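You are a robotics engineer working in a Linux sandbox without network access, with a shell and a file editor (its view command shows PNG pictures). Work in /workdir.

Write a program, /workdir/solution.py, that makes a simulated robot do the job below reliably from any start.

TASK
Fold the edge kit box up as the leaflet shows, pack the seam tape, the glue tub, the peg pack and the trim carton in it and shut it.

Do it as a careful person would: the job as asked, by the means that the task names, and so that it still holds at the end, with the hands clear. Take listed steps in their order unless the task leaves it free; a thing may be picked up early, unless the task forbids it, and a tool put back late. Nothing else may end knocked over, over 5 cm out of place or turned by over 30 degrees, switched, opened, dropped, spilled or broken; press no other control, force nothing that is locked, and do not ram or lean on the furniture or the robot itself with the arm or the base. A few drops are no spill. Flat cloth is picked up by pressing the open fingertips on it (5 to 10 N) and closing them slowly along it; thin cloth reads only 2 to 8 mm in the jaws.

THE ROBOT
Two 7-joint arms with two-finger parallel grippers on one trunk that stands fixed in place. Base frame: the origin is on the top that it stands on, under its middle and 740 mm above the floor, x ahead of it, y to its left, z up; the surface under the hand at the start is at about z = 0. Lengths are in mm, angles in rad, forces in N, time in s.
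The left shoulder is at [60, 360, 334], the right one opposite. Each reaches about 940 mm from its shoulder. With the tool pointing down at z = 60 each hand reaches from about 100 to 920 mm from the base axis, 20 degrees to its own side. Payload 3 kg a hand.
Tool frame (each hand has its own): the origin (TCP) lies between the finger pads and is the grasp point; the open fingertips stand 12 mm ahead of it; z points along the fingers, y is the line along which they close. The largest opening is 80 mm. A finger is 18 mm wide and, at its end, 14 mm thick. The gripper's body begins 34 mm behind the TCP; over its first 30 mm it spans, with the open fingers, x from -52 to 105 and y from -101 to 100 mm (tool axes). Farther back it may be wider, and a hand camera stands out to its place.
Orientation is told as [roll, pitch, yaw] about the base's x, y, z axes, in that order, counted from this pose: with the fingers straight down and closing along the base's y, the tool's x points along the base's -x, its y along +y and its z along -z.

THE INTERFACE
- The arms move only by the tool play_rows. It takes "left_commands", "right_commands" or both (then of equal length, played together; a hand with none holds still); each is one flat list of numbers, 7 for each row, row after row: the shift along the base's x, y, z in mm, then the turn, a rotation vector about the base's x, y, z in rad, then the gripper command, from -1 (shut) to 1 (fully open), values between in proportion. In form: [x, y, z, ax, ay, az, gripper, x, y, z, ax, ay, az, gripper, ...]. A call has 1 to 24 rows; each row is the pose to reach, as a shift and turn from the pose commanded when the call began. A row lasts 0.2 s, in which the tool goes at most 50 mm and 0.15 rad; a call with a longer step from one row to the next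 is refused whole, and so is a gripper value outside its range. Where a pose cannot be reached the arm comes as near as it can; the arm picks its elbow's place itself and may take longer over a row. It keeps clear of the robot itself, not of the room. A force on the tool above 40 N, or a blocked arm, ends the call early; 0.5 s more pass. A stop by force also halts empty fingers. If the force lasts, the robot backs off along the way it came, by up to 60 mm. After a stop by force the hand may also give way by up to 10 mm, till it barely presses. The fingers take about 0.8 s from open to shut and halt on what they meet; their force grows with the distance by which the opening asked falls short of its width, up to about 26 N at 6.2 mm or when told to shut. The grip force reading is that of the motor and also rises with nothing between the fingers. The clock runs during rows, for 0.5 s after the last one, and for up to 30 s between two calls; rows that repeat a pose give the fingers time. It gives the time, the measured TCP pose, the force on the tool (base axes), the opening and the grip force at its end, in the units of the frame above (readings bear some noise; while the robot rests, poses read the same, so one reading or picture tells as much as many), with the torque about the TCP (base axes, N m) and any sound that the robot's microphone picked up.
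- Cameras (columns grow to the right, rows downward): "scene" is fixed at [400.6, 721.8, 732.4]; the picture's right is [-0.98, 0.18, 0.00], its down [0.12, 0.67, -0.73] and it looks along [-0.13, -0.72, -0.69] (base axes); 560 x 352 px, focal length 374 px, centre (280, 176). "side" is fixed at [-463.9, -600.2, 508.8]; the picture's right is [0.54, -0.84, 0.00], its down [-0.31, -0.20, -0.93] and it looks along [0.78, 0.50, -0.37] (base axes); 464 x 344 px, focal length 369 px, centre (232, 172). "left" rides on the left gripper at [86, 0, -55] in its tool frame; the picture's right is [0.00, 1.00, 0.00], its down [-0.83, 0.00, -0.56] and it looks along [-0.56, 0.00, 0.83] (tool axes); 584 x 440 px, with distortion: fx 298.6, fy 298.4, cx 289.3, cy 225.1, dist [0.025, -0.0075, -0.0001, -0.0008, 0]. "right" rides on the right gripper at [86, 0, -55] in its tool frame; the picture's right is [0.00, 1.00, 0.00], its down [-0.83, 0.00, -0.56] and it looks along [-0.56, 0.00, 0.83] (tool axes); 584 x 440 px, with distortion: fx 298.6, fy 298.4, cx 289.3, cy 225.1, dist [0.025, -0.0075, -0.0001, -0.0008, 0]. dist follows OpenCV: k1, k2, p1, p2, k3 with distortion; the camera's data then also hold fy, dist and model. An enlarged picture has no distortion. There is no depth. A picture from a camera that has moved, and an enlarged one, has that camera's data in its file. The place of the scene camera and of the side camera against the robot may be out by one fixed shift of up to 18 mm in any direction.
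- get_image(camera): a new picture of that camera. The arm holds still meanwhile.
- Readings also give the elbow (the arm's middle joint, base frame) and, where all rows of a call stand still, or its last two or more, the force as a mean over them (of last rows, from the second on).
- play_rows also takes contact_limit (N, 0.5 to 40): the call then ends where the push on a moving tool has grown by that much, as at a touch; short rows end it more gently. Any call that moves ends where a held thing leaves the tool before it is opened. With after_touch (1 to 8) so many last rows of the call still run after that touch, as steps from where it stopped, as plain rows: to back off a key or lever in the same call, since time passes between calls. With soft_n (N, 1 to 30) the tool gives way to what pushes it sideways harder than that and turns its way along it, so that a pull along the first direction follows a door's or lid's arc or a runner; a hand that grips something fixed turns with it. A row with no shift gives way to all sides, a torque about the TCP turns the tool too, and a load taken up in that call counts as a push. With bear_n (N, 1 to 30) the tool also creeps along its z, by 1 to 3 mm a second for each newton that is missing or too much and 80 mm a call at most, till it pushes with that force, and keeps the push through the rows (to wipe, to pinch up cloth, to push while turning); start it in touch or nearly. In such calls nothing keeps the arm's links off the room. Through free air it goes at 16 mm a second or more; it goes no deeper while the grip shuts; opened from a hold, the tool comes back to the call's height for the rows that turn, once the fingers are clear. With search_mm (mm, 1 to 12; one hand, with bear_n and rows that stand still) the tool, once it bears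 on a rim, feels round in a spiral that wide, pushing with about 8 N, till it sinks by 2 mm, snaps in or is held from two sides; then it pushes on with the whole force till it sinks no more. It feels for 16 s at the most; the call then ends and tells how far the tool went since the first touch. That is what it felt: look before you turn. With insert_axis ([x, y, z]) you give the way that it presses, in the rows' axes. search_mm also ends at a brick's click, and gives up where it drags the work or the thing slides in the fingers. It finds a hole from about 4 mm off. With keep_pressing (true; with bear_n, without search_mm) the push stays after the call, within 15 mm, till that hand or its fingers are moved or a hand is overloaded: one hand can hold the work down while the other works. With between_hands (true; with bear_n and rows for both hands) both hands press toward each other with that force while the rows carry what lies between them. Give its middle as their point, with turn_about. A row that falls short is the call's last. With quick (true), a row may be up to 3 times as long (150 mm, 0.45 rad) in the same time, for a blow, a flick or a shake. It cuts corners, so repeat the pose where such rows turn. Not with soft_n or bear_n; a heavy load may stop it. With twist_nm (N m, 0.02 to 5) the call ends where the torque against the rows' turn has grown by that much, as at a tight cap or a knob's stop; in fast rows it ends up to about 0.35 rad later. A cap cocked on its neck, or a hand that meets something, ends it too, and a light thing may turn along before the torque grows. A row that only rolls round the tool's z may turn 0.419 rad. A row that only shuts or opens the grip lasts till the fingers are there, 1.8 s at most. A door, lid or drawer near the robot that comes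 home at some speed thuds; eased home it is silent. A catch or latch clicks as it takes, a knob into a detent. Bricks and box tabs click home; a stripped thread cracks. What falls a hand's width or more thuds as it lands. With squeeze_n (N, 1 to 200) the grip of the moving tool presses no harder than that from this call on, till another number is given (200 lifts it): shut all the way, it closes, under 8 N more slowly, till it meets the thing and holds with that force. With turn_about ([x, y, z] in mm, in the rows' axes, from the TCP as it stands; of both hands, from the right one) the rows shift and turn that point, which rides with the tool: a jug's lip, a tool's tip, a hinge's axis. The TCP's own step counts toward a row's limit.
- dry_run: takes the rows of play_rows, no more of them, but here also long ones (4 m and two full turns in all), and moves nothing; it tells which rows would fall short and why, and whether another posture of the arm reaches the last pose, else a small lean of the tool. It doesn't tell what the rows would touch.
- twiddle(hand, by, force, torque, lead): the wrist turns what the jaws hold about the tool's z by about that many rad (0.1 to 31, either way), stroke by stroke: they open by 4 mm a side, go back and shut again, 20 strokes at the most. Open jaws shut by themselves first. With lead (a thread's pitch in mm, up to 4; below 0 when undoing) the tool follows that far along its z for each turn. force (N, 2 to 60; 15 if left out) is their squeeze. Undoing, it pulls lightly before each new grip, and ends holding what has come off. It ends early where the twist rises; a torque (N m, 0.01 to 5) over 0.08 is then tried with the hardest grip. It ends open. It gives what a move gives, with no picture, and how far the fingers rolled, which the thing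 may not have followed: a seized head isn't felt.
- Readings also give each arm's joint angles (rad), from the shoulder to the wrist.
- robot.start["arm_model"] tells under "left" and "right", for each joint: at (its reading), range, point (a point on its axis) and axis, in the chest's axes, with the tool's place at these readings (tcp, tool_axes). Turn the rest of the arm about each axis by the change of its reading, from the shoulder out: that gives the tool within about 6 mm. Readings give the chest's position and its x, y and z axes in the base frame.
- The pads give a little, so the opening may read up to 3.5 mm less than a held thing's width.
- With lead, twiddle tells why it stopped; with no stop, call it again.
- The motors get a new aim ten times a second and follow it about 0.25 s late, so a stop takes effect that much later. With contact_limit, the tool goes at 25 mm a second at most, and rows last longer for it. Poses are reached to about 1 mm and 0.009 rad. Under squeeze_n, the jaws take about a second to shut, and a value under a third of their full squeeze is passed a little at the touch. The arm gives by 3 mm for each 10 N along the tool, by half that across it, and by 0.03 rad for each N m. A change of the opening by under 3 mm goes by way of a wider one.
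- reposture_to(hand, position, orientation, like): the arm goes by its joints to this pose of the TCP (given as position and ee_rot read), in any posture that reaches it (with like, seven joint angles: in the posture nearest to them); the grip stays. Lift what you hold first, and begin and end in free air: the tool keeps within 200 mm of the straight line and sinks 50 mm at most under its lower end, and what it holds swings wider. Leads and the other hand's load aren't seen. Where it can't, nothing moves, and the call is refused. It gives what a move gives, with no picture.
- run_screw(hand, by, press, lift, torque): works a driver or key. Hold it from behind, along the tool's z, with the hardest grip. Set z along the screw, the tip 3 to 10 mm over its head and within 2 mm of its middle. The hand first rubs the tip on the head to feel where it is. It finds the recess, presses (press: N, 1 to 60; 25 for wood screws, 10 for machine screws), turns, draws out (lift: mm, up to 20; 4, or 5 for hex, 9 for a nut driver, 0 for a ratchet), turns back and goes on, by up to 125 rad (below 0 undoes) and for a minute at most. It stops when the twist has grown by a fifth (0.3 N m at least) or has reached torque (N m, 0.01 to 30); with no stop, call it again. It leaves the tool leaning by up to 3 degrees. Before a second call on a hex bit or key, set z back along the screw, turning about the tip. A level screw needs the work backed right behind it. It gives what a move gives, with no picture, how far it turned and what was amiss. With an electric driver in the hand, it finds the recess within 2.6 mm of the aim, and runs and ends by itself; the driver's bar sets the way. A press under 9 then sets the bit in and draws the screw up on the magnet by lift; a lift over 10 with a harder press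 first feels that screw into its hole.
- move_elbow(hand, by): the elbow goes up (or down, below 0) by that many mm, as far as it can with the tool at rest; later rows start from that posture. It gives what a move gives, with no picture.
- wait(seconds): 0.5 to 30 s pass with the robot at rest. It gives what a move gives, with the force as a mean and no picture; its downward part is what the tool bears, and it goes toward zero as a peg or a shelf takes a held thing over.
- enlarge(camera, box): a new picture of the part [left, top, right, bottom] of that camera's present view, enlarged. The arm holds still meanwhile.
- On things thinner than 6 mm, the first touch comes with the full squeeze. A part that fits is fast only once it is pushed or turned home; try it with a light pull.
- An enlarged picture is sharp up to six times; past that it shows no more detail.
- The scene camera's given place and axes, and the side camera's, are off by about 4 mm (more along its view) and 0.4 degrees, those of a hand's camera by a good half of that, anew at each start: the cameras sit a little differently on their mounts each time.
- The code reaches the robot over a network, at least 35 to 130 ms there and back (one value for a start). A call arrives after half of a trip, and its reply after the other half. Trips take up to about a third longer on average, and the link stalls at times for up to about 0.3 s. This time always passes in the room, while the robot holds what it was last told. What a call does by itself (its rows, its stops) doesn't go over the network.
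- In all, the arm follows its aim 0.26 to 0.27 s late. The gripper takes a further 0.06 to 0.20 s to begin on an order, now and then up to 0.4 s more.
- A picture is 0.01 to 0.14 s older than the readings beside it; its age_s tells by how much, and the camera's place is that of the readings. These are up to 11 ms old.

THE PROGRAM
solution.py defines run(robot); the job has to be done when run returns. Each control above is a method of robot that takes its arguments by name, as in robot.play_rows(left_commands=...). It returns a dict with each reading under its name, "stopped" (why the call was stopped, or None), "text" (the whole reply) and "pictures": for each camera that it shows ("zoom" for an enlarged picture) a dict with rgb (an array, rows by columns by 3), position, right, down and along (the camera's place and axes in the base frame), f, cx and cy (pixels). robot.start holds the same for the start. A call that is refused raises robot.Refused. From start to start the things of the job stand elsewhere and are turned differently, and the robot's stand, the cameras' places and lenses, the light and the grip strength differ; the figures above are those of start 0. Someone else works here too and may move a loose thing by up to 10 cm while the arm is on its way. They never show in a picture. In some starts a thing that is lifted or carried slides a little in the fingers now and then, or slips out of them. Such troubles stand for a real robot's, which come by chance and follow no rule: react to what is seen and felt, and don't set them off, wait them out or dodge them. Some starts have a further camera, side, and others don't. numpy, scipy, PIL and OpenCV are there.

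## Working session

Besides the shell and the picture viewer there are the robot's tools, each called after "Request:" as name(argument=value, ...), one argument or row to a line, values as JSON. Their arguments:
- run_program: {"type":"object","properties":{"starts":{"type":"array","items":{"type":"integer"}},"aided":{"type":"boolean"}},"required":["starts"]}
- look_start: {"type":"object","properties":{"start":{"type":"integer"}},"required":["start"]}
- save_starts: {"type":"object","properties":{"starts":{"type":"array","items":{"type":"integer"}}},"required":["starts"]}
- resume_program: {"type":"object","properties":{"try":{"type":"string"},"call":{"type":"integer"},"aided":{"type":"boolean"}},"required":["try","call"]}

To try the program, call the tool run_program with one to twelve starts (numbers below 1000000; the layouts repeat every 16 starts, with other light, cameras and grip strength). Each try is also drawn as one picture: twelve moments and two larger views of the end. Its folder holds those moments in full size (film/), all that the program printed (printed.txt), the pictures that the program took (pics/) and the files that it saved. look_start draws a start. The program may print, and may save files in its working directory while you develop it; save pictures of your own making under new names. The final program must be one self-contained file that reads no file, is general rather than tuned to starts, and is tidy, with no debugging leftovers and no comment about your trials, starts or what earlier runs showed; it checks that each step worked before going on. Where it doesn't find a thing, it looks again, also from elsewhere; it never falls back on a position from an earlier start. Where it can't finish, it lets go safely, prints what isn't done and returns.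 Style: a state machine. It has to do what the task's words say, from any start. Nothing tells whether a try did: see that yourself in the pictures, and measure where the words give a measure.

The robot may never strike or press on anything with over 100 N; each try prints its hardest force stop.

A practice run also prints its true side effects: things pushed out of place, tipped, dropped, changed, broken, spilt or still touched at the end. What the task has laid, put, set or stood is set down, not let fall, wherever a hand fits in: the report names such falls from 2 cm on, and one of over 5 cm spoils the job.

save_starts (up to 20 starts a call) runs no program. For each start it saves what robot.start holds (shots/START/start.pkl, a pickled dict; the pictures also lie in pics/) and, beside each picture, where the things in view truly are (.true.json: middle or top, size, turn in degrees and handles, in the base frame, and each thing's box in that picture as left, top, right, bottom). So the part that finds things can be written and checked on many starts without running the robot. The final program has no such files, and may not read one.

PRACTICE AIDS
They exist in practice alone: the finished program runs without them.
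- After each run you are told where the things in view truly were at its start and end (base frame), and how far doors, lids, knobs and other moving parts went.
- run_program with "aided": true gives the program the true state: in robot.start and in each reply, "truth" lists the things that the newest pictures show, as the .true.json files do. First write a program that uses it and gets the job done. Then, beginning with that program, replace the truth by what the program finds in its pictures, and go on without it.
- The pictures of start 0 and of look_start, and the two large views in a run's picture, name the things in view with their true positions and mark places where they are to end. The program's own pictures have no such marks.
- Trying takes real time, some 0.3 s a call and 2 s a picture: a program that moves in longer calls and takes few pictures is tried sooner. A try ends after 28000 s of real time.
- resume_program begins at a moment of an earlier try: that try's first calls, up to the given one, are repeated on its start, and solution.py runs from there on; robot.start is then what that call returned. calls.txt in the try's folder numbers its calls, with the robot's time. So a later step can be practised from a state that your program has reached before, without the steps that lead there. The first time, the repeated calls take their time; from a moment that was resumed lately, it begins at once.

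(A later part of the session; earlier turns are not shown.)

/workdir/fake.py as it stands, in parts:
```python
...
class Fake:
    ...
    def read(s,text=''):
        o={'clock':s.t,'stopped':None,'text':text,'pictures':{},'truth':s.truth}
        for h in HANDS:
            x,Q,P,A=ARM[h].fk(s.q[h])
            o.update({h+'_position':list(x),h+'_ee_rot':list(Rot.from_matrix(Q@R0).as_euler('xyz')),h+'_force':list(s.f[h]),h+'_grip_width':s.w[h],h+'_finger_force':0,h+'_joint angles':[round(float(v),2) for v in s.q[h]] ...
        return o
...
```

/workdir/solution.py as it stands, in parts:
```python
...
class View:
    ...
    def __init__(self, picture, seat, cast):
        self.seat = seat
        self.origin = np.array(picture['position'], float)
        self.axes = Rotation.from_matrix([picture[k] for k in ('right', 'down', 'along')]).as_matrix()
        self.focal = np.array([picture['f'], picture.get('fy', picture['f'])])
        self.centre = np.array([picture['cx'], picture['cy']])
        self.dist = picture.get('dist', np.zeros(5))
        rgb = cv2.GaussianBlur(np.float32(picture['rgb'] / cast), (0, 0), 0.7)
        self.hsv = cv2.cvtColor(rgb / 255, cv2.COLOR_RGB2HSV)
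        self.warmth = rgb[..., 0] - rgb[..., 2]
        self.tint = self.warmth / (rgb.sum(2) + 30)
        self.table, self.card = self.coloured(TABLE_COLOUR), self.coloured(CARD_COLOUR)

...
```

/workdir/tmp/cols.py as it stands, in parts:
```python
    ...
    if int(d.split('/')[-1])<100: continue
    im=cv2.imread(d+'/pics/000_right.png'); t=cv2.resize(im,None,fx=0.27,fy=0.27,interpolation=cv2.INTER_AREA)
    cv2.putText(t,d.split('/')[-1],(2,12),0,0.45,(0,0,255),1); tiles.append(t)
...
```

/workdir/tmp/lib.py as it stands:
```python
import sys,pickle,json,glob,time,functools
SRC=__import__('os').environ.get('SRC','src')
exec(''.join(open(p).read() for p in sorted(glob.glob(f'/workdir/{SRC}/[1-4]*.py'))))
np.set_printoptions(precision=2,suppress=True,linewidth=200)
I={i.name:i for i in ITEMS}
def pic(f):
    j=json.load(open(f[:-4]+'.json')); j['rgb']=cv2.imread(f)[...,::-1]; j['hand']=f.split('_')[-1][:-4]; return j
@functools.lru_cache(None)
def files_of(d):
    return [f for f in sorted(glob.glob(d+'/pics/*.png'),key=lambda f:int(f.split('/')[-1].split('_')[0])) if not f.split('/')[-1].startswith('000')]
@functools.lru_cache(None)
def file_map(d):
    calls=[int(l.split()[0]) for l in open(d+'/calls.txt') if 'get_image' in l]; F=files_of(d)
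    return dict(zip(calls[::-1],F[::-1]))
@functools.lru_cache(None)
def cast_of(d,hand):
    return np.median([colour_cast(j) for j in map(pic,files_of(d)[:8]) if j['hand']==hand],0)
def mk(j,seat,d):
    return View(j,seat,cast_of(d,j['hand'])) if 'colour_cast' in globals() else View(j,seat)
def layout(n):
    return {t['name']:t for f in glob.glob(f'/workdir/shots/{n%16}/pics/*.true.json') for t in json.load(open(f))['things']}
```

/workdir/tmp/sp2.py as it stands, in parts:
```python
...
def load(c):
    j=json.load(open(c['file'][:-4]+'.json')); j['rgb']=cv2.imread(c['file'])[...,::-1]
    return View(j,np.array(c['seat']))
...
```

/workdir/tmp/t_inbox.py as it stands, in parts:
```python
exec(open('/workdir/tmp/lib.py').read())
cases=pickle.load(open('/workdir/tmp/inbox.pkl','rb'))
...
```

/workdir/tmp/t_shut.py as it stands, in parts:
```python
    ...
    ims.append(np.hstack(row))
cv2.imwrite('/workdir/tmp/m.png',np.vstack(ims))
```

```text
truly, at the start (base frame, mm): edge kit box middle [210.0, 52.0, 2.0], turned 14.0 degrees; seam tape middle [384.0, -320.0, 10.0], turned 88.0 degrees; edge kit box inside top [210.0, 54.0, 3.0], turned 14.0 degrees; glue tub middle [221.0, -271.0, 12.0], turned 27.0 degrees; peg pack middle [321.0, -193.0, 11.0], turned -77.0 degrees; trim carton middle [433.0, -158.0, 10.0], turned -101.0 degrees; box leaflet middle [579.0, 142.0, 133.0], turned -98.0 degrees; fabric bolt middle [464.0, -480.0, 20.0], turned -89.0 degrees; edge kit box inner wall middle [248.0, -105.0, 2.0], turned to 0.0 degrees (shut 90.0, open 0.0); edge kit box right front ear middle [343.0, -26.0, 2.0], turned to -0.0 degrees (shut 90.0, open 0.0); edge kit box wall top middle [242.0, -78.0, 2.0], turned to -0.0 degrees (shut 90.0, open 0.0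)
truly, at the end (base frame, mm): edge kit box middle [315.0, -62.0, 2.0], turned -8.0 degrees; seam tape middle [369.0, -26.0, 13.0], turned 82.0 degrees; edge kit box inside top [315.0, -61.0, 3.0], turned -8.0 degrees; glue tub middle [299.0, -10.0, 15.0], turned 19.0 degrees; peg pack middle [262.0, -75.0, 14.0], turned -98.0 degrees; trim carton middle [329.0, -90.0, 13.0], turned -99.0 degrees; edge kit box wall top middle [304.0, -140.0, 50.0], turned to 92.3 degrees (shut 90.0, open 0.0); edge kit box front wall middle [303.0, -143.0, 26.0], turned to 89.4 degrees (shut 90.0, open 0.0); edge kit box inner wall middle [304.0, -136.0, 26.0], turned to 86.9 degrees (shut 90.0, open 0.0); edge kit box lid flap middle [305.0, -132.0, 26.0], turned to 85.5 degrees (shut 90.0, open 0.0); edge kit box right front ear middle [360.0, -148.0, 26.0], turned to 89.6 degrees (shut 90.0, open 0.0); edge kit box lid middle [316.0, -55.0, 48.0], turned to 94.2 degrees (shut 90.0, open 0.0); edge kit box left front ear middle [248.0, -132.0, 25.0], turned to 89.6 degrees (shut 90.0, open 0.0); edge kit box right lid wing middle [397.0, -70.0, 29.0], turned to 90.0 degrees (shut 90.0, open 0.0); edge kit box right side middle [401.0, -75.0, 26.0], turned to 89.7 degrees (shut 90.0, open 0.0); edge kit box left lid wing middle [235.0, -46.0, 29.0], turned to 90.1 degrees (shut 90.0, open 0.0)
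truly, parts that move: edge kit box inner wall turns from 90 (shut) to 0 (open) degrees: 0 at the start, 0 to 108.6 on the way, 86.9 at the end; edge kit box right front ear turns from 90 (shut) to 0 (open) degrees: -0 at the start, -37.2 to 139.2 on the way, 89.6 at the end; edge kit box wall top turns from 90 (shut) to 0 (open) degrees: -0 at the start, -0 to 97.5 on the way, 92.3 at the end; edge kit box right side turns from 90 (shut) to 0 (open) degrees: 0 at the start, 0 to 149 on the way, 89.7 at the end; edge kit box right back ear turns from 90 (shut) to 0 (open) degrees: 0 at the start, -37.2 to 159.4 on the way, 92 at the end; edge kit box right lid wing turns from 90 (shut) to 0 (open) degrees: 0 at the start, 0 to 155.7 on the way, 90 at the end; edge kit box back wall turns from 90 (shut) to 0 (open) degrees: -0 at the start, -0.5 to 90.6 on the way, 87.5 at the end; edge kit box front wall turns from 90 (shut) to 0 (open) degrees: -0 at the start, -0 to 89.9 on the way, 89.4 at the end
Could not pack the trim carton: a finger came down on something beside the trim carton.
The box is folded, packed and shut.

start 1004: the program ran to its end; ended at 1116 s after 548 calls; force stops 0; side effects: none; picture: runs/080_start1004/film.png
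truly, at the start (base frame, mm): edge kit box middle [260.0, 119.0, 2.0], turned 7.0 degrees; seam tape middle [296.0, -119.0, 10.0], turned 83.0 degrees; edge kit box inside top [260.0, 121.0, 3.0], turned 7.0 degrees; glue tub middle [201.0, -141.0, 12.0], turned -148.0 degrees; peg pack middle [296.0, -269.0, 11.0], turned 31.0 degrees; trim carton middle [390.0, -175.0, 10.0], turned -171.0 degrees; box leaflet middle [572.0, 102.0, 133.0], turned -87.0 degrees; fabric bolt middle [464.0, -430.0, 20.0], turned -89.0 degrees; edge kit box right side middle [371.0, 132.0, 2.0], turned to 0.0 degrees (shut 90.0, open 0.0); edge kit box right front ear middle [383.0, 26.0, 2.0], turned to -0.0 degrees (shut 90.0, open 0.0); edge kit box right back ear middle [358.0, 237.0, 2.0], turned to 0.0 degrees (shut 90.0, open 0.0); edge kit box right lid wing middle [336.0, 340.0, 2.0], turned to 0.0 degrees (shut 90.0, open 0.0); edge kit box front wall middle [273.0, 14.0, 2.0], turned to -0.0 degrees (shut 90.0, open 0.0); edge kit box wall top middle [276.0, -14.0, 2.0], turned to -0.0 degrees (shut 90.0, open 0.0); edge kit box back wall middle [248.0, 225.0, 2.0], turned to -0.0 degrees (shut 90.0, open 0.0); edge kit box inner wall middle [280.0, -41.0, 2.0], turned to 0.0 degrees (shut 90.0, open 0.0)
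truly, at the end (base frame, mm): edge kit box middle [316.0, -61.0, 2.0], turned -9.0 degrees; seam tape middle [371.0, -21.0, 13.0], turned 51.0 degrees; edge kit box inside top [316.0, -60.0, 3.0], turned -9.0 degrees; glue tub middle [299.0, -9.0, 15.0], turned -157.0 degrees; peg pack middle [264.0, -73.0, 14.0], turned 82.0 degrees; trim carton middle [331.0, -87.0, 13.0], turned -99.0 degrees; edge kit box wall top middle [304.0, -139.0, 51.0], turned to 89.5 degrees (shut 90.0, open 0.0); edge kit box front wall middle [303.0, -142.0, 26.0], turned to 89.4 degrees (shut 90.0, open 0.0); edge kit box lid flap middle [305.0, -131.0, 27.0], turned to 86.0 degrees (shut 90.0, open 0.0); edge kit box inner wall middle [304.0, -135.0, 26.0], turned to 89.7 degrees (shut 90.0, open 0.0); edge kit box right front ear middle [361.0, -147.0, 26.0], turned to 89.6 degrees (shut 90.0, open 0.0); edge kit box lid middle [317.0, -54.0, 49.0], turned to 93.7 degrees (shut 90.0, open 0.0); edge kit box left front ear middle [248.0, -130.0, 25.0], turned to 89.6 degrees (shut 90.0, open 0.0); edge kit box right lid wing middle [397.0, -69.0, 30.0], turned to 89.8 degrees (shut 90.0, open 0.0); edge kit box right side middle [401.0, -74.0, 26.0], turned to 89.7 degrees (shut 90.0, open 0.0); edge kit box left lid wing middle [236.0, -45.0, 30.0], turned to 91.0 degrees (shut 90.0, open 0.0)
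truly, parts that move: edge kit box right side turns from 90 (shut) to 0 (open) degrees: 0 at the start, 0 to 147.5 on the way, 89.7 at the end; edge kit box right front ear turns from 90 (shut) to 0 (open) degrees: -0 at the start, -31 to 138.4 on the way, 89.6 at the end; edge kit box right back ear turns from 90 (shut) to 0 (open) degrees: 0 at the start, -31 to 158.3 on the way, 91.5 at the end; edge kit box right lid wing turns from 90 (shut) to 0 (open) degrees: 0 at the start, 0 to 155.8 on the way, 89.8 at the end; edge kit box front wall turns from 90 (shut) to 0 (open) degrees: -0 at the start, -0 to 90.5 on the way, 89.4 at the end; edge kit box wall top turns from 90 (shut) to 0 (open) degrees: -0 at the start, -0 to 97.5 on the way, 89.5 at the end; edge kit box back wall turns from 90 (shut) to 0 (open) degrees: -0 at the start, -0.4 to 90.6 on the way, 87.5 at the end; edge kit box inner wall turns from 90 (shut) to 0 (open) degrees: 0 at the start, 0 to 106.8 on the way, 89.7 at the end
The box is folded, packed and shut.

start 1005: the program ran to its end; ended at 1136 s after 595 calls; force stops 0; side effects: none; picture: runs/080_start1005/film.png
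truly, at the start (base frame, mm): edge kit box middle [248.0, 110.0, 2.0], turned -3.0 degrees; seam tape middle [357.0, -331.0, 10.0], turned -104.0 degrees; edge kit box inside top [248.0, 111.0, 3.0], turned -3.0 degrees; glue tub middle [120.0, -241.0, 12.0], turned 35.0 degrees; peg pack middle [468.0, -205.0, 11.0], turned 139.0 degrees; trim carton middle [295.0, -225.0, 10.0], turned -98.0 degrees; box leaflet middle [577.0, 152.0, 133.0], turned -91.0 degrees; edge kit box right front ear middle [353.0, -4.0, 2.0], turned to -0.0 degrees (shut 90.0, open 0.0); fabric bolt middle [464.0, -480.0, 20.0], turned -89.0 degrees; edge kit box right side middle [359.0, 104.0, 2.0], turned to 0.0 degrees (shut 90.0, open 0.0); edge kit box wall top middle [241.0, -24.0, 2.0], turned to -0.0 degrees (shut 90.0, open 0.0); edge kit box front wall middle [242.0, 4.0, 2.0], turned to -0.0 degrees (shut 90.0, open 0.0); edge kit box inner wall middle [239.0, -52.0, 2.0], turned to 0.0 degrees (shut 90.0, open 0.0); edge kit box right back ear middle [364.0, 209.0, 2.0], turned to 0.0 degrees (shut 90.0, open 0.0); edge kit box back wall middle [254.0, 216.0, 2.0], turned to -0.0 degrees (shut 90.0, open 0.0); edge kit box left front ear middle [131.0, 8.0, 2.0], turned to -0.0 degrees (shut 90.0, open 0.0)
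truly, at the end (base frame, mm): edge kit box middle [317.0, -60.0, 2.0], turned -10.0 degrees; seam tape middle [374.0, -24.0, 13.0], turned -110.0 degrees; edge kit box inside top [317.0, -58.0, 3.0], turned -10.0 degrees; peg pack middle [264.0, -73.0, 14.0], turned 81.0 degrees; trim carton middle [333.0, -86.0, 13.0], turned -100.0 degrees; edge kit box wall top middle [303.0, -137.0, 51.0], turned to 90.1 degrees (shut 90.0, open 0.0); edge kit box lid flap middle [305.0, -129.0, 30.0], turned to 86.9 degrees (shut 90.0, open 0.0); edge kit box front wall middle [303.0, -140.0, 26.0], turned to 89.4 degrees (shut 90.0, open 0.0); edge kit box inner wall middle [304.0, -133.0, 26.0], turned to 89.0 degrees (shut 90.0, open 0.0); edge kit box right front ear middle [360.0, -147.0, 26.0], turned to 89.6 degrees (shut 90.0, open 0.0); edge kit box lid middle [318.0, -53.0, 50.0], turned to 92.8 degrees (shut 90.0, open 0.0); edge kit box left front ear middle [248.0, -128.0, 25.0], turned to 89.6 degrees (shut 90.0, open 0.0); edge kit box right lid wing middle [398.0, -70.0, 31.0], turned to 89.8 degrees (shut 90.0, open 0.0); edge kit box right side middle [402.0, -74.0, 26.0], turned to 89.9 degrees (shut 90.0, open 0.0); edge kit box left lid wing middle [237.0, -42.0, 31.0], turned to 90.5 degrees (shut 90.0, open 0.0); edge kit box left side middle [232.0, -45.0, 26.0], turned to 91.4 degrees (shut 90.0, open 0.0)
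truly, parts that move: edge kit box right front ear turns from 90 (shut) to 0 (open) degrees: -0 at the start, -34.1 to 143.1 on the way, 89.6 at the end; edge kit box right side turns from 90 (shut) to 0 (open) degrees: 0 at the start, 0 to 148.2 on the way, 89.9 at the end; edge kit box wall top turns from 90 (shut) to 0 (open) degrees: -0 at the start, -0 to 97.4 on the way, 90.1 at the end; edge kit box front wall turns from 90 (shut) to 0 (open) degrees: -0 at the start, -0 to 90.9 on the way, 89.4 at the end; edge kit box inner wall turns from 90 (shut) to 0 (open) degrees: 0 at the start, 0 to 107.3 on the way, 89 at the end; edge kit box right back ear turns from 90 (shut) to 0 (open) degrees: 0 at the start, -34.1 to 158.3 on the way, 91.4 at the end; edge kit box back wall turns from 90 (shut) to 0 (open) degrees: -0 at the start, -0.4 to 90.5 on the way, 87.4 at the end; edge kit box left front ear turns from 90 (shut) to 0 (open) degrees: -0 at the start, -28 to 143.4 on the way, 89.6 at the end
Could not clear the table: stopped in row 12 (right hand): the held thing left the tool; the commanded pose is now the measured one.
The box is folded, packed and shut.

start 1006: the program ran to its end; ended at 1083 s after 547 calls; force stops 0; side effects: none; picture: runs/080_start1006/film.png
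truly, at the start (base frame, mm): edge kit box middle [241.0, 88.0, 2.0], turned 13.0 degrees; seam tape middle [176.0, -234.0, 10.0], turned -162.0 degrees; edge kit box inside top [241.0, 89.0, 3.0], turned 13.0 degrees; glue tub middle [141.0, -135.0, 12.0], turned 59.0 degrees; peg pack middle [297.0, -173.0, 11.0], turned -134.0 degrees; trim carton middle [427.0, -149.0, 10.0], turned 99.0 degrees; box leaflet middle [572.0, 236.0, 133.0], turned -95.0 degrees; fabric bolt middle [464.0, -380.0, 20.0], turned -89.0 degrees; edge kit box right front ear middle [374.0, 8.0, 2.0], turned to -0.0 degrees (shut 90.0, open 0.0); edge kit box right side middle [350.0, 113.0, 2.0], turned to 0.0 degrees (shut 90.0, open 0.0); edge kit box right back ear middle [326.0, 216.0, 2.0], turned to 0.0 degrees (shut 90.0, open 0.0); edge kit box front wall middle [265.0, -16.0, 2.0], turned to -0.0 degrees (shut 90.0, open 0.0); edge kit box wall top middle [272.0, -43.0, 2.0], turned to -0.0 degrees (shut 90.0, open 0.0); edge kit box inner wall middle [278.0, -70.0, 2.0], turned to 0.0 degrees (shut 90.0, open 0.0)
truly, at the end (base frame, mm): edge kit box middle [315.0, -65.0, 2.0], turned -9.0 degrees; glue tub middle [300.0, -13.0, 15.0], turned 50.0 degrees; edge kit box wall top middle [303.0, -143.0, 51.0], turned to 89.9 degrees (shut 90.0, open 0.0); edge kit box lid flap middle [304.0, -134.0, 28.0], turned to 86.4 degrees (shut 90.0, open 0.0); edge kit box front wall middle [302.0, -146.0, 26.0], turned to 89.4 degrees (shut 90.0, open 0.0); edge kit box inner wall middle [303.0, -139.0, 26.0], turned to 89.3 degrees (shut 90.0, open 0.0); edge kit box lid middle [317.0, -58.0, 49.0], turned to 93.3 degrees (shut 90.0, open 0.0); edge kit box right front ear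 middle [359.0, -152.0, 26.0], turned to 89.6 degrees (shut 90.0, open 0.0); edge kit box left front ear middle [246.0, -133.0, 26.0], turned to 89.6 degrees (shut 90.0, open 0.0); edge kit box right lid wing middle [397.0, -74.0, 31.0], turned to 89.8 degrees (shut 90.0, open 0.0); edge kit box right side middle [401.0, -79.0, 26.0], turned to 90.2 degrees (shut 90.0, open 0.0); edge kit box left lid wing middle [235.0, -48.0, 31.0], turned to 89.7 degrees (shut 90.0, open 0.0); edge kit box left side middle [230.0, -51.0, 26.0], turned to 89.8 degrees (shut 90.0, open 0.0); edge kit box left back ear middle [270.0, 22.0, 26.0], turned to 89.4 degrees (shut 90.0, open 0.0); edge kit box back wall middle [329.0, 17.0, 26.0], turned to 87.5 degrees (shut 90.0, open 0.0); edge kit box right back ear middle [386.0, 3.0, 26.0], turned to 89.4 degrees (shut 90.0, open 0.0)
truly, parts that move: edge kit box right front ear turns from 90 (shut) to 0 (open) degrees: -0 at the start, -27.9 to 143.4 on the way, 89.6 at the end; edge kit box right side turns from 90 (shut) to 0 (open) degrees: 0 at the start, 0 to 146.8 on the way, 90.2 at the end; edge kit box right back ear turns from 90 (shut) to 0 (open) degrees: 0 at the start, -27.9 to 159.5 on the way, 89.4 at the end; edge kit box front wall turns from 90 (shut) to 0 (open) degrees: -0 at the start, -0 to 90.3 on the way, 89.4 at the end; edge kit box wall top turns from 90 (shut) to 0 (open) degrees: -0 at the start, -0 to 97.3 on the way, 89.9 at the end; edge kit box inner wall turns from 90 (shut) to 0 (open) degrees: 0 at the start, 0 to 108.5 on the way, 89.3 at the end; edge kit box back wall turns from 90 (shut) to 0 (open) degrees: -0 at the start, -0.4 to 90.6 on the way, 87.5 at the end; edge kit box right lid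 wing turns from 90 (shut) to 0 (open) degrees: 0 at the start, 0 to 155.6 on the way, 89.8 at the end
The box is folded, packed and shut.

start 1007: the program ran to its end; ended at 1099 s after 550 calls; force stops 0; side effects: none; picture: runs/080_start1007/film.png
truly, at the start (base frame, mm): edge kit box middle [322.0, 178.0, 2.0], turned 14.0 degrees; seam tape middle [213.0, -56.0, 10.0], turned -52.0 degrees; edge kit box inside top [322.0, 179.0, 3.0], turned 14.0 degrees; glue tub middle [260.0, -336.0, 12.0], turned -139.0 degrees; peg pack middle [398.0, -298.0, 11.0], turned 68.0 degrees; trim carton middle [288.0, -187.0, 10.0], turned -101.0 degrees; box leaflet middle [597.0, 165.0, 133.0], turned -92.0 degrees; fabric bolt middle [464.0, -480.0, 20.0], turned -89.0 degrees; edge kit box right front ear middle [457.0, 101.0, 2.0], turned to -0.0 degrees (shut 90.0, open 0.0); edge kit box right side middle [430.0, 205.0, 2.0], turned to 0.0 degrees (shut 90.0, open 0.0); edge kit box inner wall middle [363.0, 21.0, 2.0], turned to 0.0 degrees (shut 90.0, open 0.0); edge kit box wall top middle [356.0, 48.0, 2.0], turned to -0.0 degrees (shut 90.0, open 0.0); edge kit box front wall middle [349.0, 75.0, 2.0], turned to -0.0 degrees (shut 90.0, open 0.0); edge kit box right back ear middle [404.0, 308.0, 2.0], turned to 0.0 degrees (shut 90.0, open 0.0); edge kit box left front ear middle [242.0, 46.0, 2.0], turned to -0.0 degrees (shut 90.0, open 0.0); edge kit box back wall middle [296.0, 281.0, 2.0], turned to -0.0 degrees (shut 90.0, open 0.0)
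truly, at the end (base frame, mm): edge kit box middle [312.0, -63.0, 2.0], turned -9.0 degrees; seam tape middle [366.0, -31.0, 13.0], turned -69.0 degrees; edge kit box inside top [313.0, -62.0, 3.0], turned -9.0 degrees; glue tub middle [297.0, -13.0, 15.0], turned -147.0 degrees; peg pack middle [259.0, -75.0, 14.0], turned 81.0 degrees; trim carton middle [325.0, -88.0, 13.0], turned -99.0 degrees; edge kit box wall top middle [300.0, -141.0, 51.0], turned to 90.6 degrees (shut 90.0, open 0.0); edge kit box front wall middle [299.0, -144.0, 26.0], turned to 89.4 degrees (shut 90.0, open 0.0); edge kit box inner wall middle [300.0, -137.0, 26.0], turned to 88.6 degrees (shut 90.0, open 0.0); edge kit box lid flap middle [301.0, -133.0, 24.0], turned to 84.9 degrees (shut 90.0, open 0.0); edge kit box right front ear middle [356.0, -150.0, 26.0], turned to 89.6 degrees (shut 90.0, open 0.0); edge kit box lid middle [313.0, -56.0, 47.0], turned to 94.7 degrees (shut 90.0, open 0.0); edge kit box left front ear middle [243.0, -132.0, 26.0], turned to 89.6 degrees (shut 90.0, open 0.0); edge kit box right lid wing middle [394.0, -72.0, 28.0], turned to 90.1 degrees (shut 90.0, open 0.0); edge kit box right side middle [398.0, -77.0, 26.0], turned to 90.0 degrees (shut 90.0, open 0.0); edge kit box left lid wing middle [232.0, -46.0, 28.0], turned to 90.3 degrees (shut 90.0, open 0.0)
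truly, parts that move: edge kit box right front ear turns from 90 (shut) to 0 (open) degrees: -0 at the start, -28.2 to 142 on the way, 89.6 at the end; edge kit box right side turns from 90 (shut) to 0 (open) degrees: 0 at the start, 0 to 146.9 on the way, 90 at the end; edge kit box inner wall turns from 90 (shut) to 0 (open) degrees: 0 at the start, 0 to 108.1 on the way, 88.6 at the end; edge kit box wall top turns from 90 (shut) to 0 (open) degrees: -0 at the start, -0 to 97.8 on the way, 90.6 at the end; edge kit box front wall turns from 90 (shut) to 0 (open) degrees: -0 at the start, -0 to 90.9 on the way, 89.4 at the end; edge kit box right back ear turns from 90 (shut) to 0 (open) degrees: 0 at the start, -28.1 to 158.1 on the way, 91.5 at the end; edge kit box left front ear turns from 90 (shut) to 0 (open) degrees: -0 at the start, -27.9 to 143.2 on the way, 89.6 at the end; edge kit box back wall turns from 90 (shut) to 0 (open) degrees: -0 at the start, -0.7 to 90.6 on the way, 87.6 at the end
The box is folded, packed and shut.

start 1008: the program ran to its end; ended at 1157 s after 597 calls; force stops 0; side effects: none; picture: runs/080_start1008/film.png
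truly, at the start (base frame, mm): edge kit box middle [216.0, 85.0, 2.0], turned 27.0 degrees; seam tape middle [191.0, -189.0, 10.0], turned -6.0 degrees; edge kit box inside top [215.0, 87.0, 3.0], turned 27.0 degrees; glue tub middle [266.0, -281.0, 12.0], turned -82.0 degrees; peg pack middle [83.0, -235.0, 11.0], turned 92.0 degrees; trim carton middle [406.0, -227.0, 10.0], turned 148.0 degrees; box leaflet middle [580.0, 83.0, 133.0], turned -99.0 degrees; fabric bolt middle [464.0, -480.0, 20.0], turned -89.0 degrees; edge kit box right front ear middle [363.0, 40.0, 2.0], turned to -0.0 degrees (shut 90.0, open 0.0); edge kit box inner wall middle [289.0, -59.0, 2.0], turned to 0.0 degrees (shut 90.0, open 0.0); edge kit box wall top middle [276.0, -34.0, 2.0], turned to -0.0 degrees (shut 90.0, open 0.0); edge kit box right side middle [315.0, 135.0, 2.0], turned to 0.0 degrees (shut 90.0, open 0.0); edge kit box front wall middle [264.0, -10.0, 2.0], turned to -0.0 degrees (shut 90.0, open 0.0)
truly, at the end (base frame, mm): edge kit box middle [315.0, -61.0, 2.0], turned -9.0 degrees; seam tape middle [372.0, -22.0, 13.0], turned -9.0 degrees; edge kit box inside top [316.0, -59.0, 3.0], turned -9.0 degrees; glue tub middle [300.0, -11.0, 15.0], turned -106.0 degrees; peg pack middle [262.0, -73.0, 14.0], turned 81.0 degrees; trim carton middle [330.0, -86.0, 13.0], turned 81.0 degrees; edge kit box wall top middle [303.0, -138.0, 51.0], turned to 90.8 degrees (shut 90.0, open 0.0); edge kit box lid flap middle [304.0, -130.0, 29.0], turned to 86.7 degrees (shut 90.0, open 0.0); edge kit box front wall middle [302.0, -142.0, 26.0], turned to 89.4 degrees (shut 90.0, open 0.0); edge kit box inner wall middle [303.0, -135.0, 26.0], turned to 88.3 degrees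 (shut 90.0, open 0.0); edge kit box right front ear middle [359.0, -148.0, 26.0], turned to 89.6 degrees (shut 90.0, open 0.0); edge kit box lid middle [317.0, -54.0, 50.0], turned to 93.0 degrees (shut 90.0, open 0.0); edge kit box left front ear middle [247.0, -129.0, 25.0], turned to 89.6 degrees (shut 90.0, open 0.0); edge kit box right lid wing middle [397.0, -70.0, 31.0], turned to 89.8 degrees (shut 90.0, open 0.0); edge kit box right side middle [401.0, -75.0, 26.0], turned to 89.8 degrees (shut 90.0, open 0.0); edge kit box left lid wing middle [235.0, -44.0, 31.0], turned to 90.3 degrees (shut 90.0, open 0.0)
truly, parts that move: edge kit box right front ear turns from 90 (shut) to 0 (open) degrees: -0 at the start, -36.2 to 140.1 on the way, 89.6 at the end; edge kit box inner wall turns from 90 (shut) to 0 (open) degrees: 0 at the start, 0 to 107 on the way, 88.3 at the end; edge kit box wall top turns from 90 (shut) to 0 (open) degrees: -0 at the start, -0 to 97.7 on the way, 90.8 at the end; edge kit box right side turns from 90 (shut) to 0 (open) degrees: 0 at the start, 0 to 148.7 on the way, 89.8 at the end; edge kit box front wall turns from 90 (shut) to 0 (open) degrees: -0 at the start, -0 to 90.8 on the way, 89.4 at the end; edge kit box right back ear turns from 90 (shut) to 0 (open) degrees: 0 at the start, -36.2 to 157.5 on the way, 91.1 at the end; edge kit box back wall turns from 90 (shut) to 0 (open) degrees: -0 at the start, -0.5 to 90.5 on the way, 87.4 at the end; edge kit box right lid wing turns from 90 (shut) to 0 (open) degrees: 0 at the start, 0 to 157.1 on the way, 89.8 at the end
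Could not pack the trim carton: the trim carton is not between the fingers.
The box is folded, packed and shut.

start 1009: the program ran to its end; ended at 1185 s after 587 calls; force stops 0; side effects: none; picture: runs/080_start1009/film.png
truly, at the start (base frame, mm): edge kit box middle [246.0, -175.0, 2.0], turned 19.0 degrees; seam tape middle [248.0, -511.0, 10.0], turned 173.0 degrees; edge kit box inside top [245.0, -173.0, 3.0], turned 19.0 degrees; glue tub middle [141.0, -576.0, 12.0], turned -8.0 degrees; peg pack middle [412.0, -487.0, 11.0], turned 135.0 degrees; trim carton middle [255.0, -629.0, 10.0], turned 100.0 degrees; box leaflet middle [570.0, -217.0, 133.0], turned -91.0 degrees; edge kit box right side middle [351.0, -138.0, 2.0], turned to 0.0 degrees (shut 90.0, open 0.0); edge kit box right back ear middle [316.0, -39.0, 2.0], turned to 0.0 degrees (shut 90.0, open 0.0); edge kit box right front ear middle [386.0, -240.0, 2.0], turned to -0.0 degrees (shut 90.0, open 0.0); edge kit box right lid wing middle [272.0, 57.0, 2.0], turned to 0.0 degrees (shut 90.0, open 0.0); edge kit box back wall middle [211.0, -75.0, 2.0], turned to -0.0 degrees (shut 90.0, open 0.0); edge kit box front wall middle [280.0, -275.0, 2.0], turned to -0.0 degrees (shut 90.0, open 0.0)
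truly, at the end (base frame, mm): edge kit box middle [314.0, -60.0, 2.0], turned -9.0 degrees; seam tape middle [368.0, -21.0, 13.0], turned 171.0 degrees; edge kit box inside top [314.0, -58.0, 3.0], turned -9.0 degrees; glue tub middle [299.0, -8.0, 15.0], turned -12.0 degrees; peg pack middle [261.0, -74.0, 14.0], turned 81.0 degrees; trim carton middle [328.0, -86.0, 13.0], turned 81.0 degrees; edge kit box wall top middle [301.0, -138.0, 51.0], turned to 91.0 degrees (shut 90.0, open 0.0); edge kit box front wall middle [300.0, -141.0, 26.0], turned to 89.4 degrees (shut 90.0, open 0.0); edge kit box lid flap middle [302.0, -129.0, 27.0], turned to 86.0 degrees (shut 90.0, open 0.0); edge kit box inner wall middle [301.0, -134.0, 26.0], turned to 88.2 degrees (shut 90.0, open 0.0); edge kit box right front ear middle [357.0, -147.0, 26.0], turned to 89.6 degrees (shut 90.0, open 0.0); edge kit box lid middle [315.0, -53.0, 49.0], turned to 93.7 degrees (shut 90.0, open 0.0); edge kit box left front ear middle [245.0, -128.0, 25.0], turned to 89.6 degrees (shut 90.0, open 0.0); edge kit box right lid wing middle [395.0, -69.0, 30.0], turned to 89.5 degrees (shut 90.0, open 0.0); edge kit box right side middle [399.0, -74.0, 26.0], turned to 89.7 degrees (shut 90.0, open 0.0); edge kit box left lid wing middle [234.0, -42.0, 30.0], turned to 90.6 degrees (shut 90.0, open 0.0)
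truly, parts that move: edge kit box right side turns from 90 (shut) to 0 (open) degrees: 0 at the start, 0 to 148.1 on the way, 89.7 at the end; edge kit box right back ear turns from 90 (shut) to 0 (open) degrees: 0 at the start, -33.5 to 157.3 on the way, 91.3 at the end; edge kit box right front ear turns from 90 (shut) to 0 (open) degrees: -0 at the start, -33.6 to 141 on the way, 89.6 at the end; edge kit box right lid wing turns from 90 (shut) to 0 (open) degrees: 0 at the start, 0 to 155.6 on the way, 89.5 at the end; edge kit box back wall turns from 90 (shut) to 0 (open) degrees: -0 at the start, -0.7 to 90.6 on the way, 87.5 at the end; edge kit box front wall turns from 90 (shut) to 0 (open) degrees: -0 at the start, -0 to 90.4 on the way, 89.4 at the end; edge kit box inner wall turns from 90 (shut) to 0 (open) degrees: 0 at the start, 0 to 107.4 on the way, 88.2 at the end; edge kit box wall top turns from 90 (shut) to 0 (open) degrees: -0 at the start, -0 to 97.3 on the way, 91 at the end
Could not clear the table: the peg pack is not between the fingers.
Could not clear the table: stopped in row 8 (right hand): the held thing left the tool; the commanded pose is now the measured one.
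Could not pack the peg pack: stopped in row 10 (right hand): the held thing left the tool; the commanded pose is now the measured one.
The box is folded, packed and shut.

start 1010: the program ran to its end; ended at 1093 s after 549 calls; force stops 0; side effects: none; picture: runs/080_start1010/film.png
truly, at the start (base frame, mm): edge kit box middle [215.0, 113.0, 2.0], turned -25.0 degrees; seam tape middle [340.0, -171.0, 10.0], turned -112.0 degrees; edge kit box inside top [215.0, 114.0, 3.0], turned -25.0 degrees; glue tub middle [84.0, -198.0, 12.0], turned -74.0 degrees; peg pack middle [410.0, -301.0, 11.0], turned -171.0 degrees; trim carton middle [230.0, -270.0, 10.0], turned -180.0 degrees; box leaflet middle [577.0, 42.0, 133.0], turned -88.0 degrees; fabric bolt middle [464.0, -480.0, 20.0], turned -89.0 degrees; edge kit box right side middle [316.0, 67.0, 2.0], turned to 0.0 degrees (shut 90.0, open 0.0); edge kit box right front ear middle [271.0, -31.0, 2.0], turned to -0.0 degrees (shut 90.0, open 0.0); edge kit box right back ear middle [359.0, 163.0, 2.0], turned to 0.0 degrees (shut 90.0, open 0.0)
truly, at the end (base frame, mm): edge kit box middle [317.0, -62.0, 2.0], turned -8.0 degrees; seam tape middle [373.0, -22.0, 13.0], turned -128.0 degrees; glue tub middle [300.0, -8.0, 15.0], turned -83.0 degrees; peg pack middle [264.0, -75.0, 14.0], turned -98.0 degrees; trim carton middle [332.0, -88.0, 13.0], turned -98.0 degrees; edge kit box wall top middle [306.0, -139.0, 51.0], turned to 90.1 degrees (shut 90.0, open 0.0); edge kit box lid flap middle [307.0, -131.0, 28.0], turned to 86.3 degrees (shut 90.0, open 0.0); edge kit box front wall middle [305.0, -143.0, 26.0], turned to 89.4 degrees (shut 90.0, open 0.0); edge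 kit box inner wall middle [306.0, -135.0, 26.0], turned to 89.1 degrees (shut 90.0, open 0.0); edge kit box lid middle [318.0, -54.0, 49.0], turned to 93.3 degrees (shut 90.0, open 0.0); edge kit box right front ear middle [362.0, -147.0, 26.0], turned to 89.6 degrees (shut 90.0, open 0.0); edge kit box right lid wing middle [399.0, -69.0, 30.0], turned to 89.8 degrees (shut 90.0, open 0.0); edge kit box right side middle [403.0, -74.0, 26.0], turned to 89.6 degrees (shut 90.0, open 0.0); edge kit box left lid wing middle [237.0, -46.0, 31.0], turned to 90.5 degrees (shut 90.0, open 0.0); edge kit box left side middle [232.0, -49.0, 26.0], turned to 91.4 degrees (shut 90.0, open 0.0); edge kit box back wall middle [329.0, 20.0, 26.0], turned to 87.5 degrees (shut 90.0, open 0.0)
truly, parts that move: edge kit box right side turns from 90 (shut) to 0 (open) degrees: 0 at the start, 0 to 148.3 on the way, 89.6 at the end; edge kit box right front ear turns from 90 (shut) to 0 (open) degrees: -0 at the start, -34.5 to 141.3 on the way, 89.6 at the end; edge kit box right back ear turns from 90 (shut) to 0 (open) degrees: 0 at the start, -34.4 to 159.8 on the way, 92.6 at the end; edge kit box right lid wing turns from 90 (shut) to 0 (open) degrees: 0 at the start, 0 to 156.1 on the way, 89.8 at the end; edge kit box back wall turns from 90 (shut) to 0 (open) degrees: -0 at the start, -0.4 to 90.6 on the way, 87.5 at the end; edge kit box lid turns from 90 (shut) to 0 (open) degrees: 0 at the start, -0.2 to 93.3 on the way, 93.3 at the end; edge kit box lid flap turns from 90 (shut) to 0 (open) degrees: 0 at the start, 0 to 106.6 on the way, 86.3 at the end; edge kit box left back ear turns from 90 (shut) to 0 (open) degrees: 0 at the start, -27.9 to 156.8 on the way, 89.5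 at the end
The box is folded, packed and shut.

start 1011: the program ran to its end; ended at 1212 s after 642 calls; force stops 1, the hardest at 40 N; side effects: none; picture: runs/080_start1011/film.png
truly, at the start (base frame, mm): edge kit box middle [210.0, 135.0, 2.0], turned 2.0 degrees; seam tape middle [400.0, -66.0, 10.0], turned -66.0 degrees; edge kit box inside top [210.0, 136.0, 3.0], turned 2.0 degrees; glue tub middle [193.0, -132.0, 12.0], turned -114.0 degrees; peg pack middle [88.0, -177.0, 11.0], turned -46.0 degrees; trim carton middle [286.0, -130.0, 10.0], turned 150.0 degrees; box leaflet middle [596.0, 262.0, 133.0], turned -84.0 degrees; fabric bolt middle [464.0, -380.0, 20.0], turned -89.0 degrees; edge kit box right side middle [321.0, 139.0, 2.0], turned to 0.0 degrees (shut 90.0, open 0.0); edge kit box right back ear middle [318.0, 244.0, 2.0], turned to 0.0 degrees (shut 90.0, open 0.0); edge kit box right front ear middle [325.0, 31.0, 2.0], turned to -0.0 degrees (shut 90.0, open 0.0); edge kit box right lid wing middle [304.0, 349.0, 2.0], turned to 0.0 degrees (shut 90.0, open 0.0); edge kit box back wall middle [207.0, 241.0, 2.0], turned to -0.0 degrees (shut 90.0, open 0.0); edge kit box front wall middle [214.0, 29.0, 2.0], turned to -0.0 degrees (shut 90.0, open 0.0)
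truly, at the end (base frame, mm): edge kit box middle [315.0, -63.0, 2.0], turned -9.0 degrees; peg pack middle [262.0, -75.0, 14.0], turned -99.0 degrees; edge kit box wall top middle [302.0, -141.0, 51.0], turned to 90.3 degrees (shut 90.0, open 0.0); edge kit box lid flap middle [303.0, -133.0, 28.0], turned to 86.3 degrees (shut 90.0, open 0.0); edge kit box front wall middle [302.0, -144.0, 26.0], turned to 89.4 degrees (shut 90.0, open 0.0); edge kit box inner wall middle [303.0, -137.0, 26.0], turned to 88.8 degrees (shut 90.0, open 0.0); edge kit box lid middle [316.0, -56.0, 49.0], turned to 93.4 degrees (shut 90.0, open 0.0); edge kit box left front ear middle [246.0, -131.0, 26.0], turned to 89.6 degrees (shut 90.0, open 0.0); edge kit box right lid wing middle [397.0, -73.0, 30.0], turned to 89.9 degrees (shut 90.0, open 0.0); edge kit box right side middle [400.0, -77.0, 26.0], turned to 90.0 degrees (shut 90.0, open 0.0); edge kit box left lid wing middle [235.0, -46.0, 30.0], turned to 90.6 degrees (shut 90.0, open 0.0); edge kit box left side middle [230.0, -49.0, 26.0], turned to 90.3 degrees (shut 90.0, open 0.0); edge kit box left back ear middle [270.0, 24.0, 26.0], turned to 89.5 degrees (shut 90.0, open 0.0); edge kit box back wall middle [328.0, 18.0, 26.0], turned to 87.5 degrees (shut 90.0, open 0.0); edge kit box right back ear middle [386.0, 4.0, 26.0], turned to 89.4 degrees (shut 90.0, open 0.0); box leaflet middle [596.0, 262.0, 133.0], turned -84.0 degrees
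truly, parts that move: edge kit box right side turns from 90 (shut) to 0 (open) degrees: 0 at the start, 0 to 147.4 on the way, 90 at the end; edge kit box right back ear turns from 90 (shut) to 0 (open) degrees: 0 at the start, -30.3 to 157.1 on the way, 89.4 at the end; edge kit box right front ear turns from 90 (shut) to 0 (open) degrees: -0 at the start, -30.3 to 141.1 on the way, 89.6 at the end; edge kit box right lid wing turns from 90 (shut) to 0 (open) degrees: 0 at the start, 0 to 155.9 on the way, 89.9 at the end; edge kit box back wall turns from 90 (shut) to 0 (open) degrees: -0 at the start, -0.5 to 90.5 on the way, 87.5 at the end; edge kit box front wall turns from 90 (shut) to 0 (open) degrees: -0 at the start, -0 to 90.1 on the way, 89.4 at the end; edge kit box wall top turns from 90 (shut) to 0 (open) degrees: -0 at the start, -0 to 97.4 on the way, 90.3 at the end; edge kit box inner wall turns from 90 (shut) to 0 (open) degrees: 0 at the start, 0 to 108.9 on the way, 88.8 at the end
Could not clear the table: stopped in row 5 (right hand): the force on the tool passed its limit at 40 N (the readings are from after the stop); the commanded pose is now the measured one.
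Could not pack the seam tape: a finger came down on something beside the seam tape.
Could not pack the trim carton: stopped in row 13 (right hand): the held thing left the tool; the commanded pose is now the measured one.
The box is folded, packed and shut.
```

```bash
cd /workdir; cp solution.py tmp/solution_080.py; cat > tmp/endsheet.py <<'E'
import sys
exec(open('/workdir/tmp/lib.py').read())
tiles=[]
for d in sorted(glob.glob(f'/workdir/runs/{sys.argv[1]}_start*')):
    F=files_of(d)
    near=[f for f in F if f.endswith('right.png') and json.load(open(f[:-4]+'.json'))['position'][2]<275]
    a=cv2.imread(near[-1])[0:330,100:500]; b=cv2.imread([f for f in F if f.endswith('right.png')][-1])[60:390,130:430]
    t=cv2.resize(np.hstack([a,b]),None,fx=0.66,fy=0.66,interpolation=cv2.INTER_AREA); cv2.putText(t,d[-4:],(4,18),0,0.6,(255,255,255),2); tiles.append(t)
while len(tiles)%3: tiles.append(tiles[0]*0)
cv2.imwrite('/workdir/tmp/m.png',np.vstack([np.hstack(tiles[i:i+3]) for i in range(0,len(tiles),3)]))
E
python3 tmp/endsheet.py 080; grep -n -i -B7 -A4 'limit at 40' runs/080_start1011/calls.txt | cut -c1-200; head -c 600 runs/080_start1011/calls.txt
```

```text
1 2.2 s play_rows
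2 4.8 s play_rows
3 4.8 s get_image
4 4.9 s get_image
5 7.5 s play_rows
6 7.6 s get_image
7 7.7 s get_image
8 11.1 s play_rows
9 11.2 s get_image
10 11.2 s get_image
11 15.4 s play_rows
12 16.4 s reposture_to
13 17.4 s reposture_to
14 17.5 s get_image
15 17.6 s get_image
16 22.0 s play_rows
17 22.1 s dry_run
18 24.9 s play_rows
19 24.9 s get_image
20 27.2 s play_rows
21 29.2 s play_rows
22 30.9 s play_rows
23 32.7 s play_rows
24 36.9 s play_rows
25 38.5 s play_rows
26 40.5 s play_rows
27 42.0 s play_rows
28 44.6 s play_rows
29 44.7 s get_image
30 47.1 s play_rows
31 47.2 s dr
```

View /workdir/tmp/m.png

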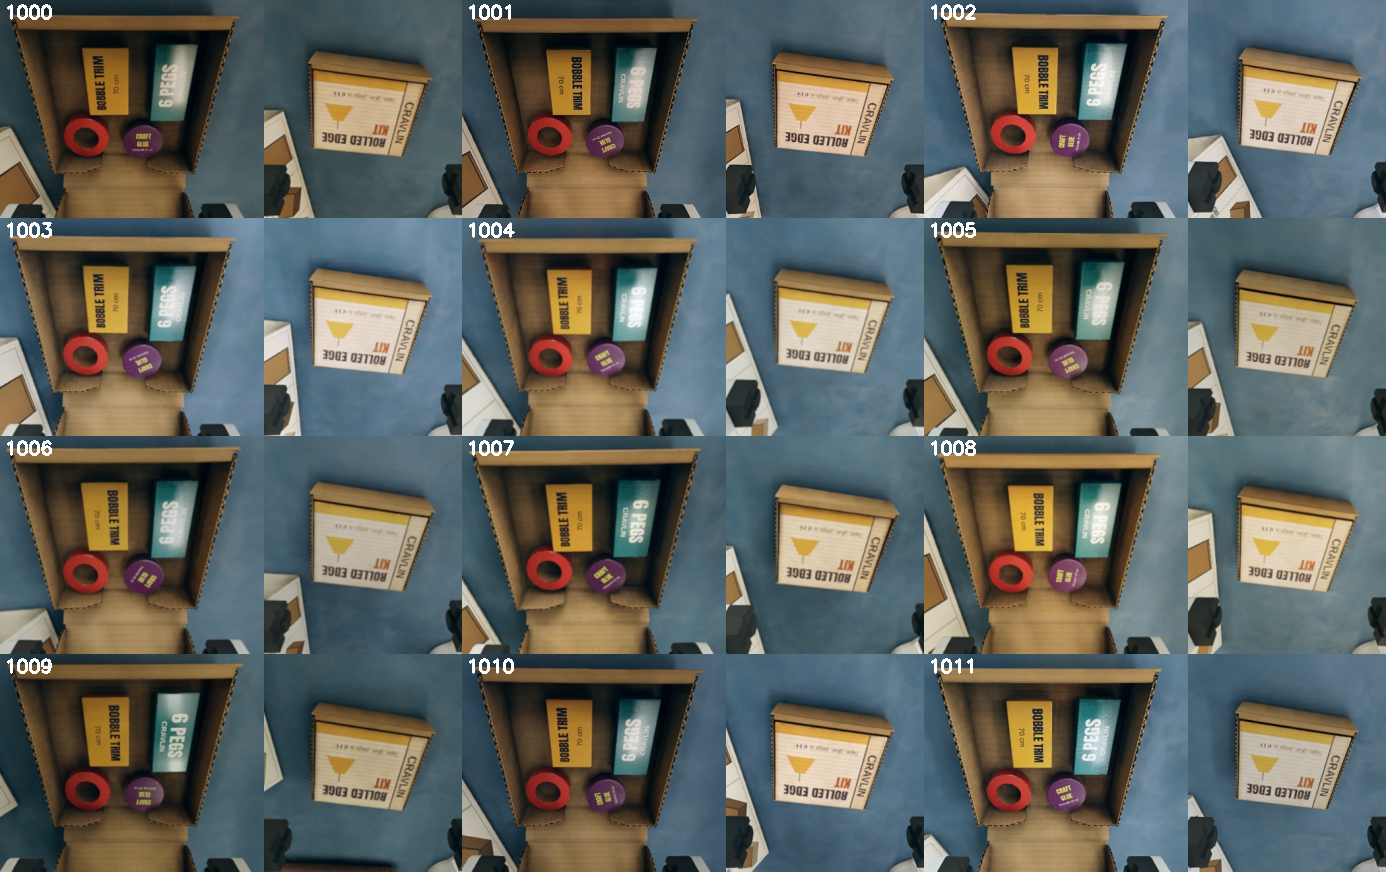

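```bash
cd /workdir; sed -n '30,75p' runs/080_start1011/calls.txt | tr '\n' ';'; ls runs/080_start1011/pics | grep png | head -40 | tr '\n' ' '; ls pics tmp/*leaf* 2>/dev/null | head -20
```

```text
30 47.1 s play_rows;31 47.2 s dry_run;32 50.8 s play_rows;33 50.9 s get_image;34 53.2 s play_rows;35 55.2 s play_rows;36 57.0 s play_rows;37 58.7 s play_rows;38 63.3 s play_rows;39 64.9 s play_rows;40 67.0 s play_rows;41 68.6 s play_rows;42 71.2 s play_rows;43 71.4 s get_image;44 74.3 s play_rows;45 74.5 s dry_run;46 74.6 s dry_run;47 77.8 s play_rows;48 77.8 s get_image;49 79.8 s play_rows;50 82.0 s play_rows;51 83.8 s play_rows;52 85.6 s play_rows;53 87.8 s play_rows;54 89.4 s play_rows;55 91.4 s play_rows;56 92.8 s play_rows;57 95.3 s play_rows;58 95.4 s get_image;59 97.4 s play_rows;60 99.6 s play_rows;61 100.6 s reposture_to;62 100.7 s dry_run;63 103.3 s play_rows;64 103.3 s get_image;65 105.5 s play_rows;66 107.5 s play_rows;67 109.3 s play_rows;68 111.1 s play_rows;69 114.9 s play_rows;70 116.5 s play_rows;71 118.6 s play_rows;72 120.0 s play_rows;73 122.5 s play_rows;74 122.6 s get_image;75 125.2 s play_rows;000_left.png 000_right.png 000_scene.png 000_side.png 003_left.png 004_right.png 007_left.png 008_right.png 010_left.png 011_right.png 016_left.png 017_right.png 022_right.png 036_right.png 041_right.png 054_right.png 060_right.png 073_right.png 081_right.png 093_right.png 098_right.png 113_left.png 114_right.png 116_left.png 117_right.png 119_left.png 120_right.png 125_left.png 126_right.png 127_left.png 128_right.png 135_right.png 146_right.png 153_right.png 165_right.png 169_left.png 170_right.png 173_left.png 174_right.png 188_left.png tmp/leaf.png

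pics:
```

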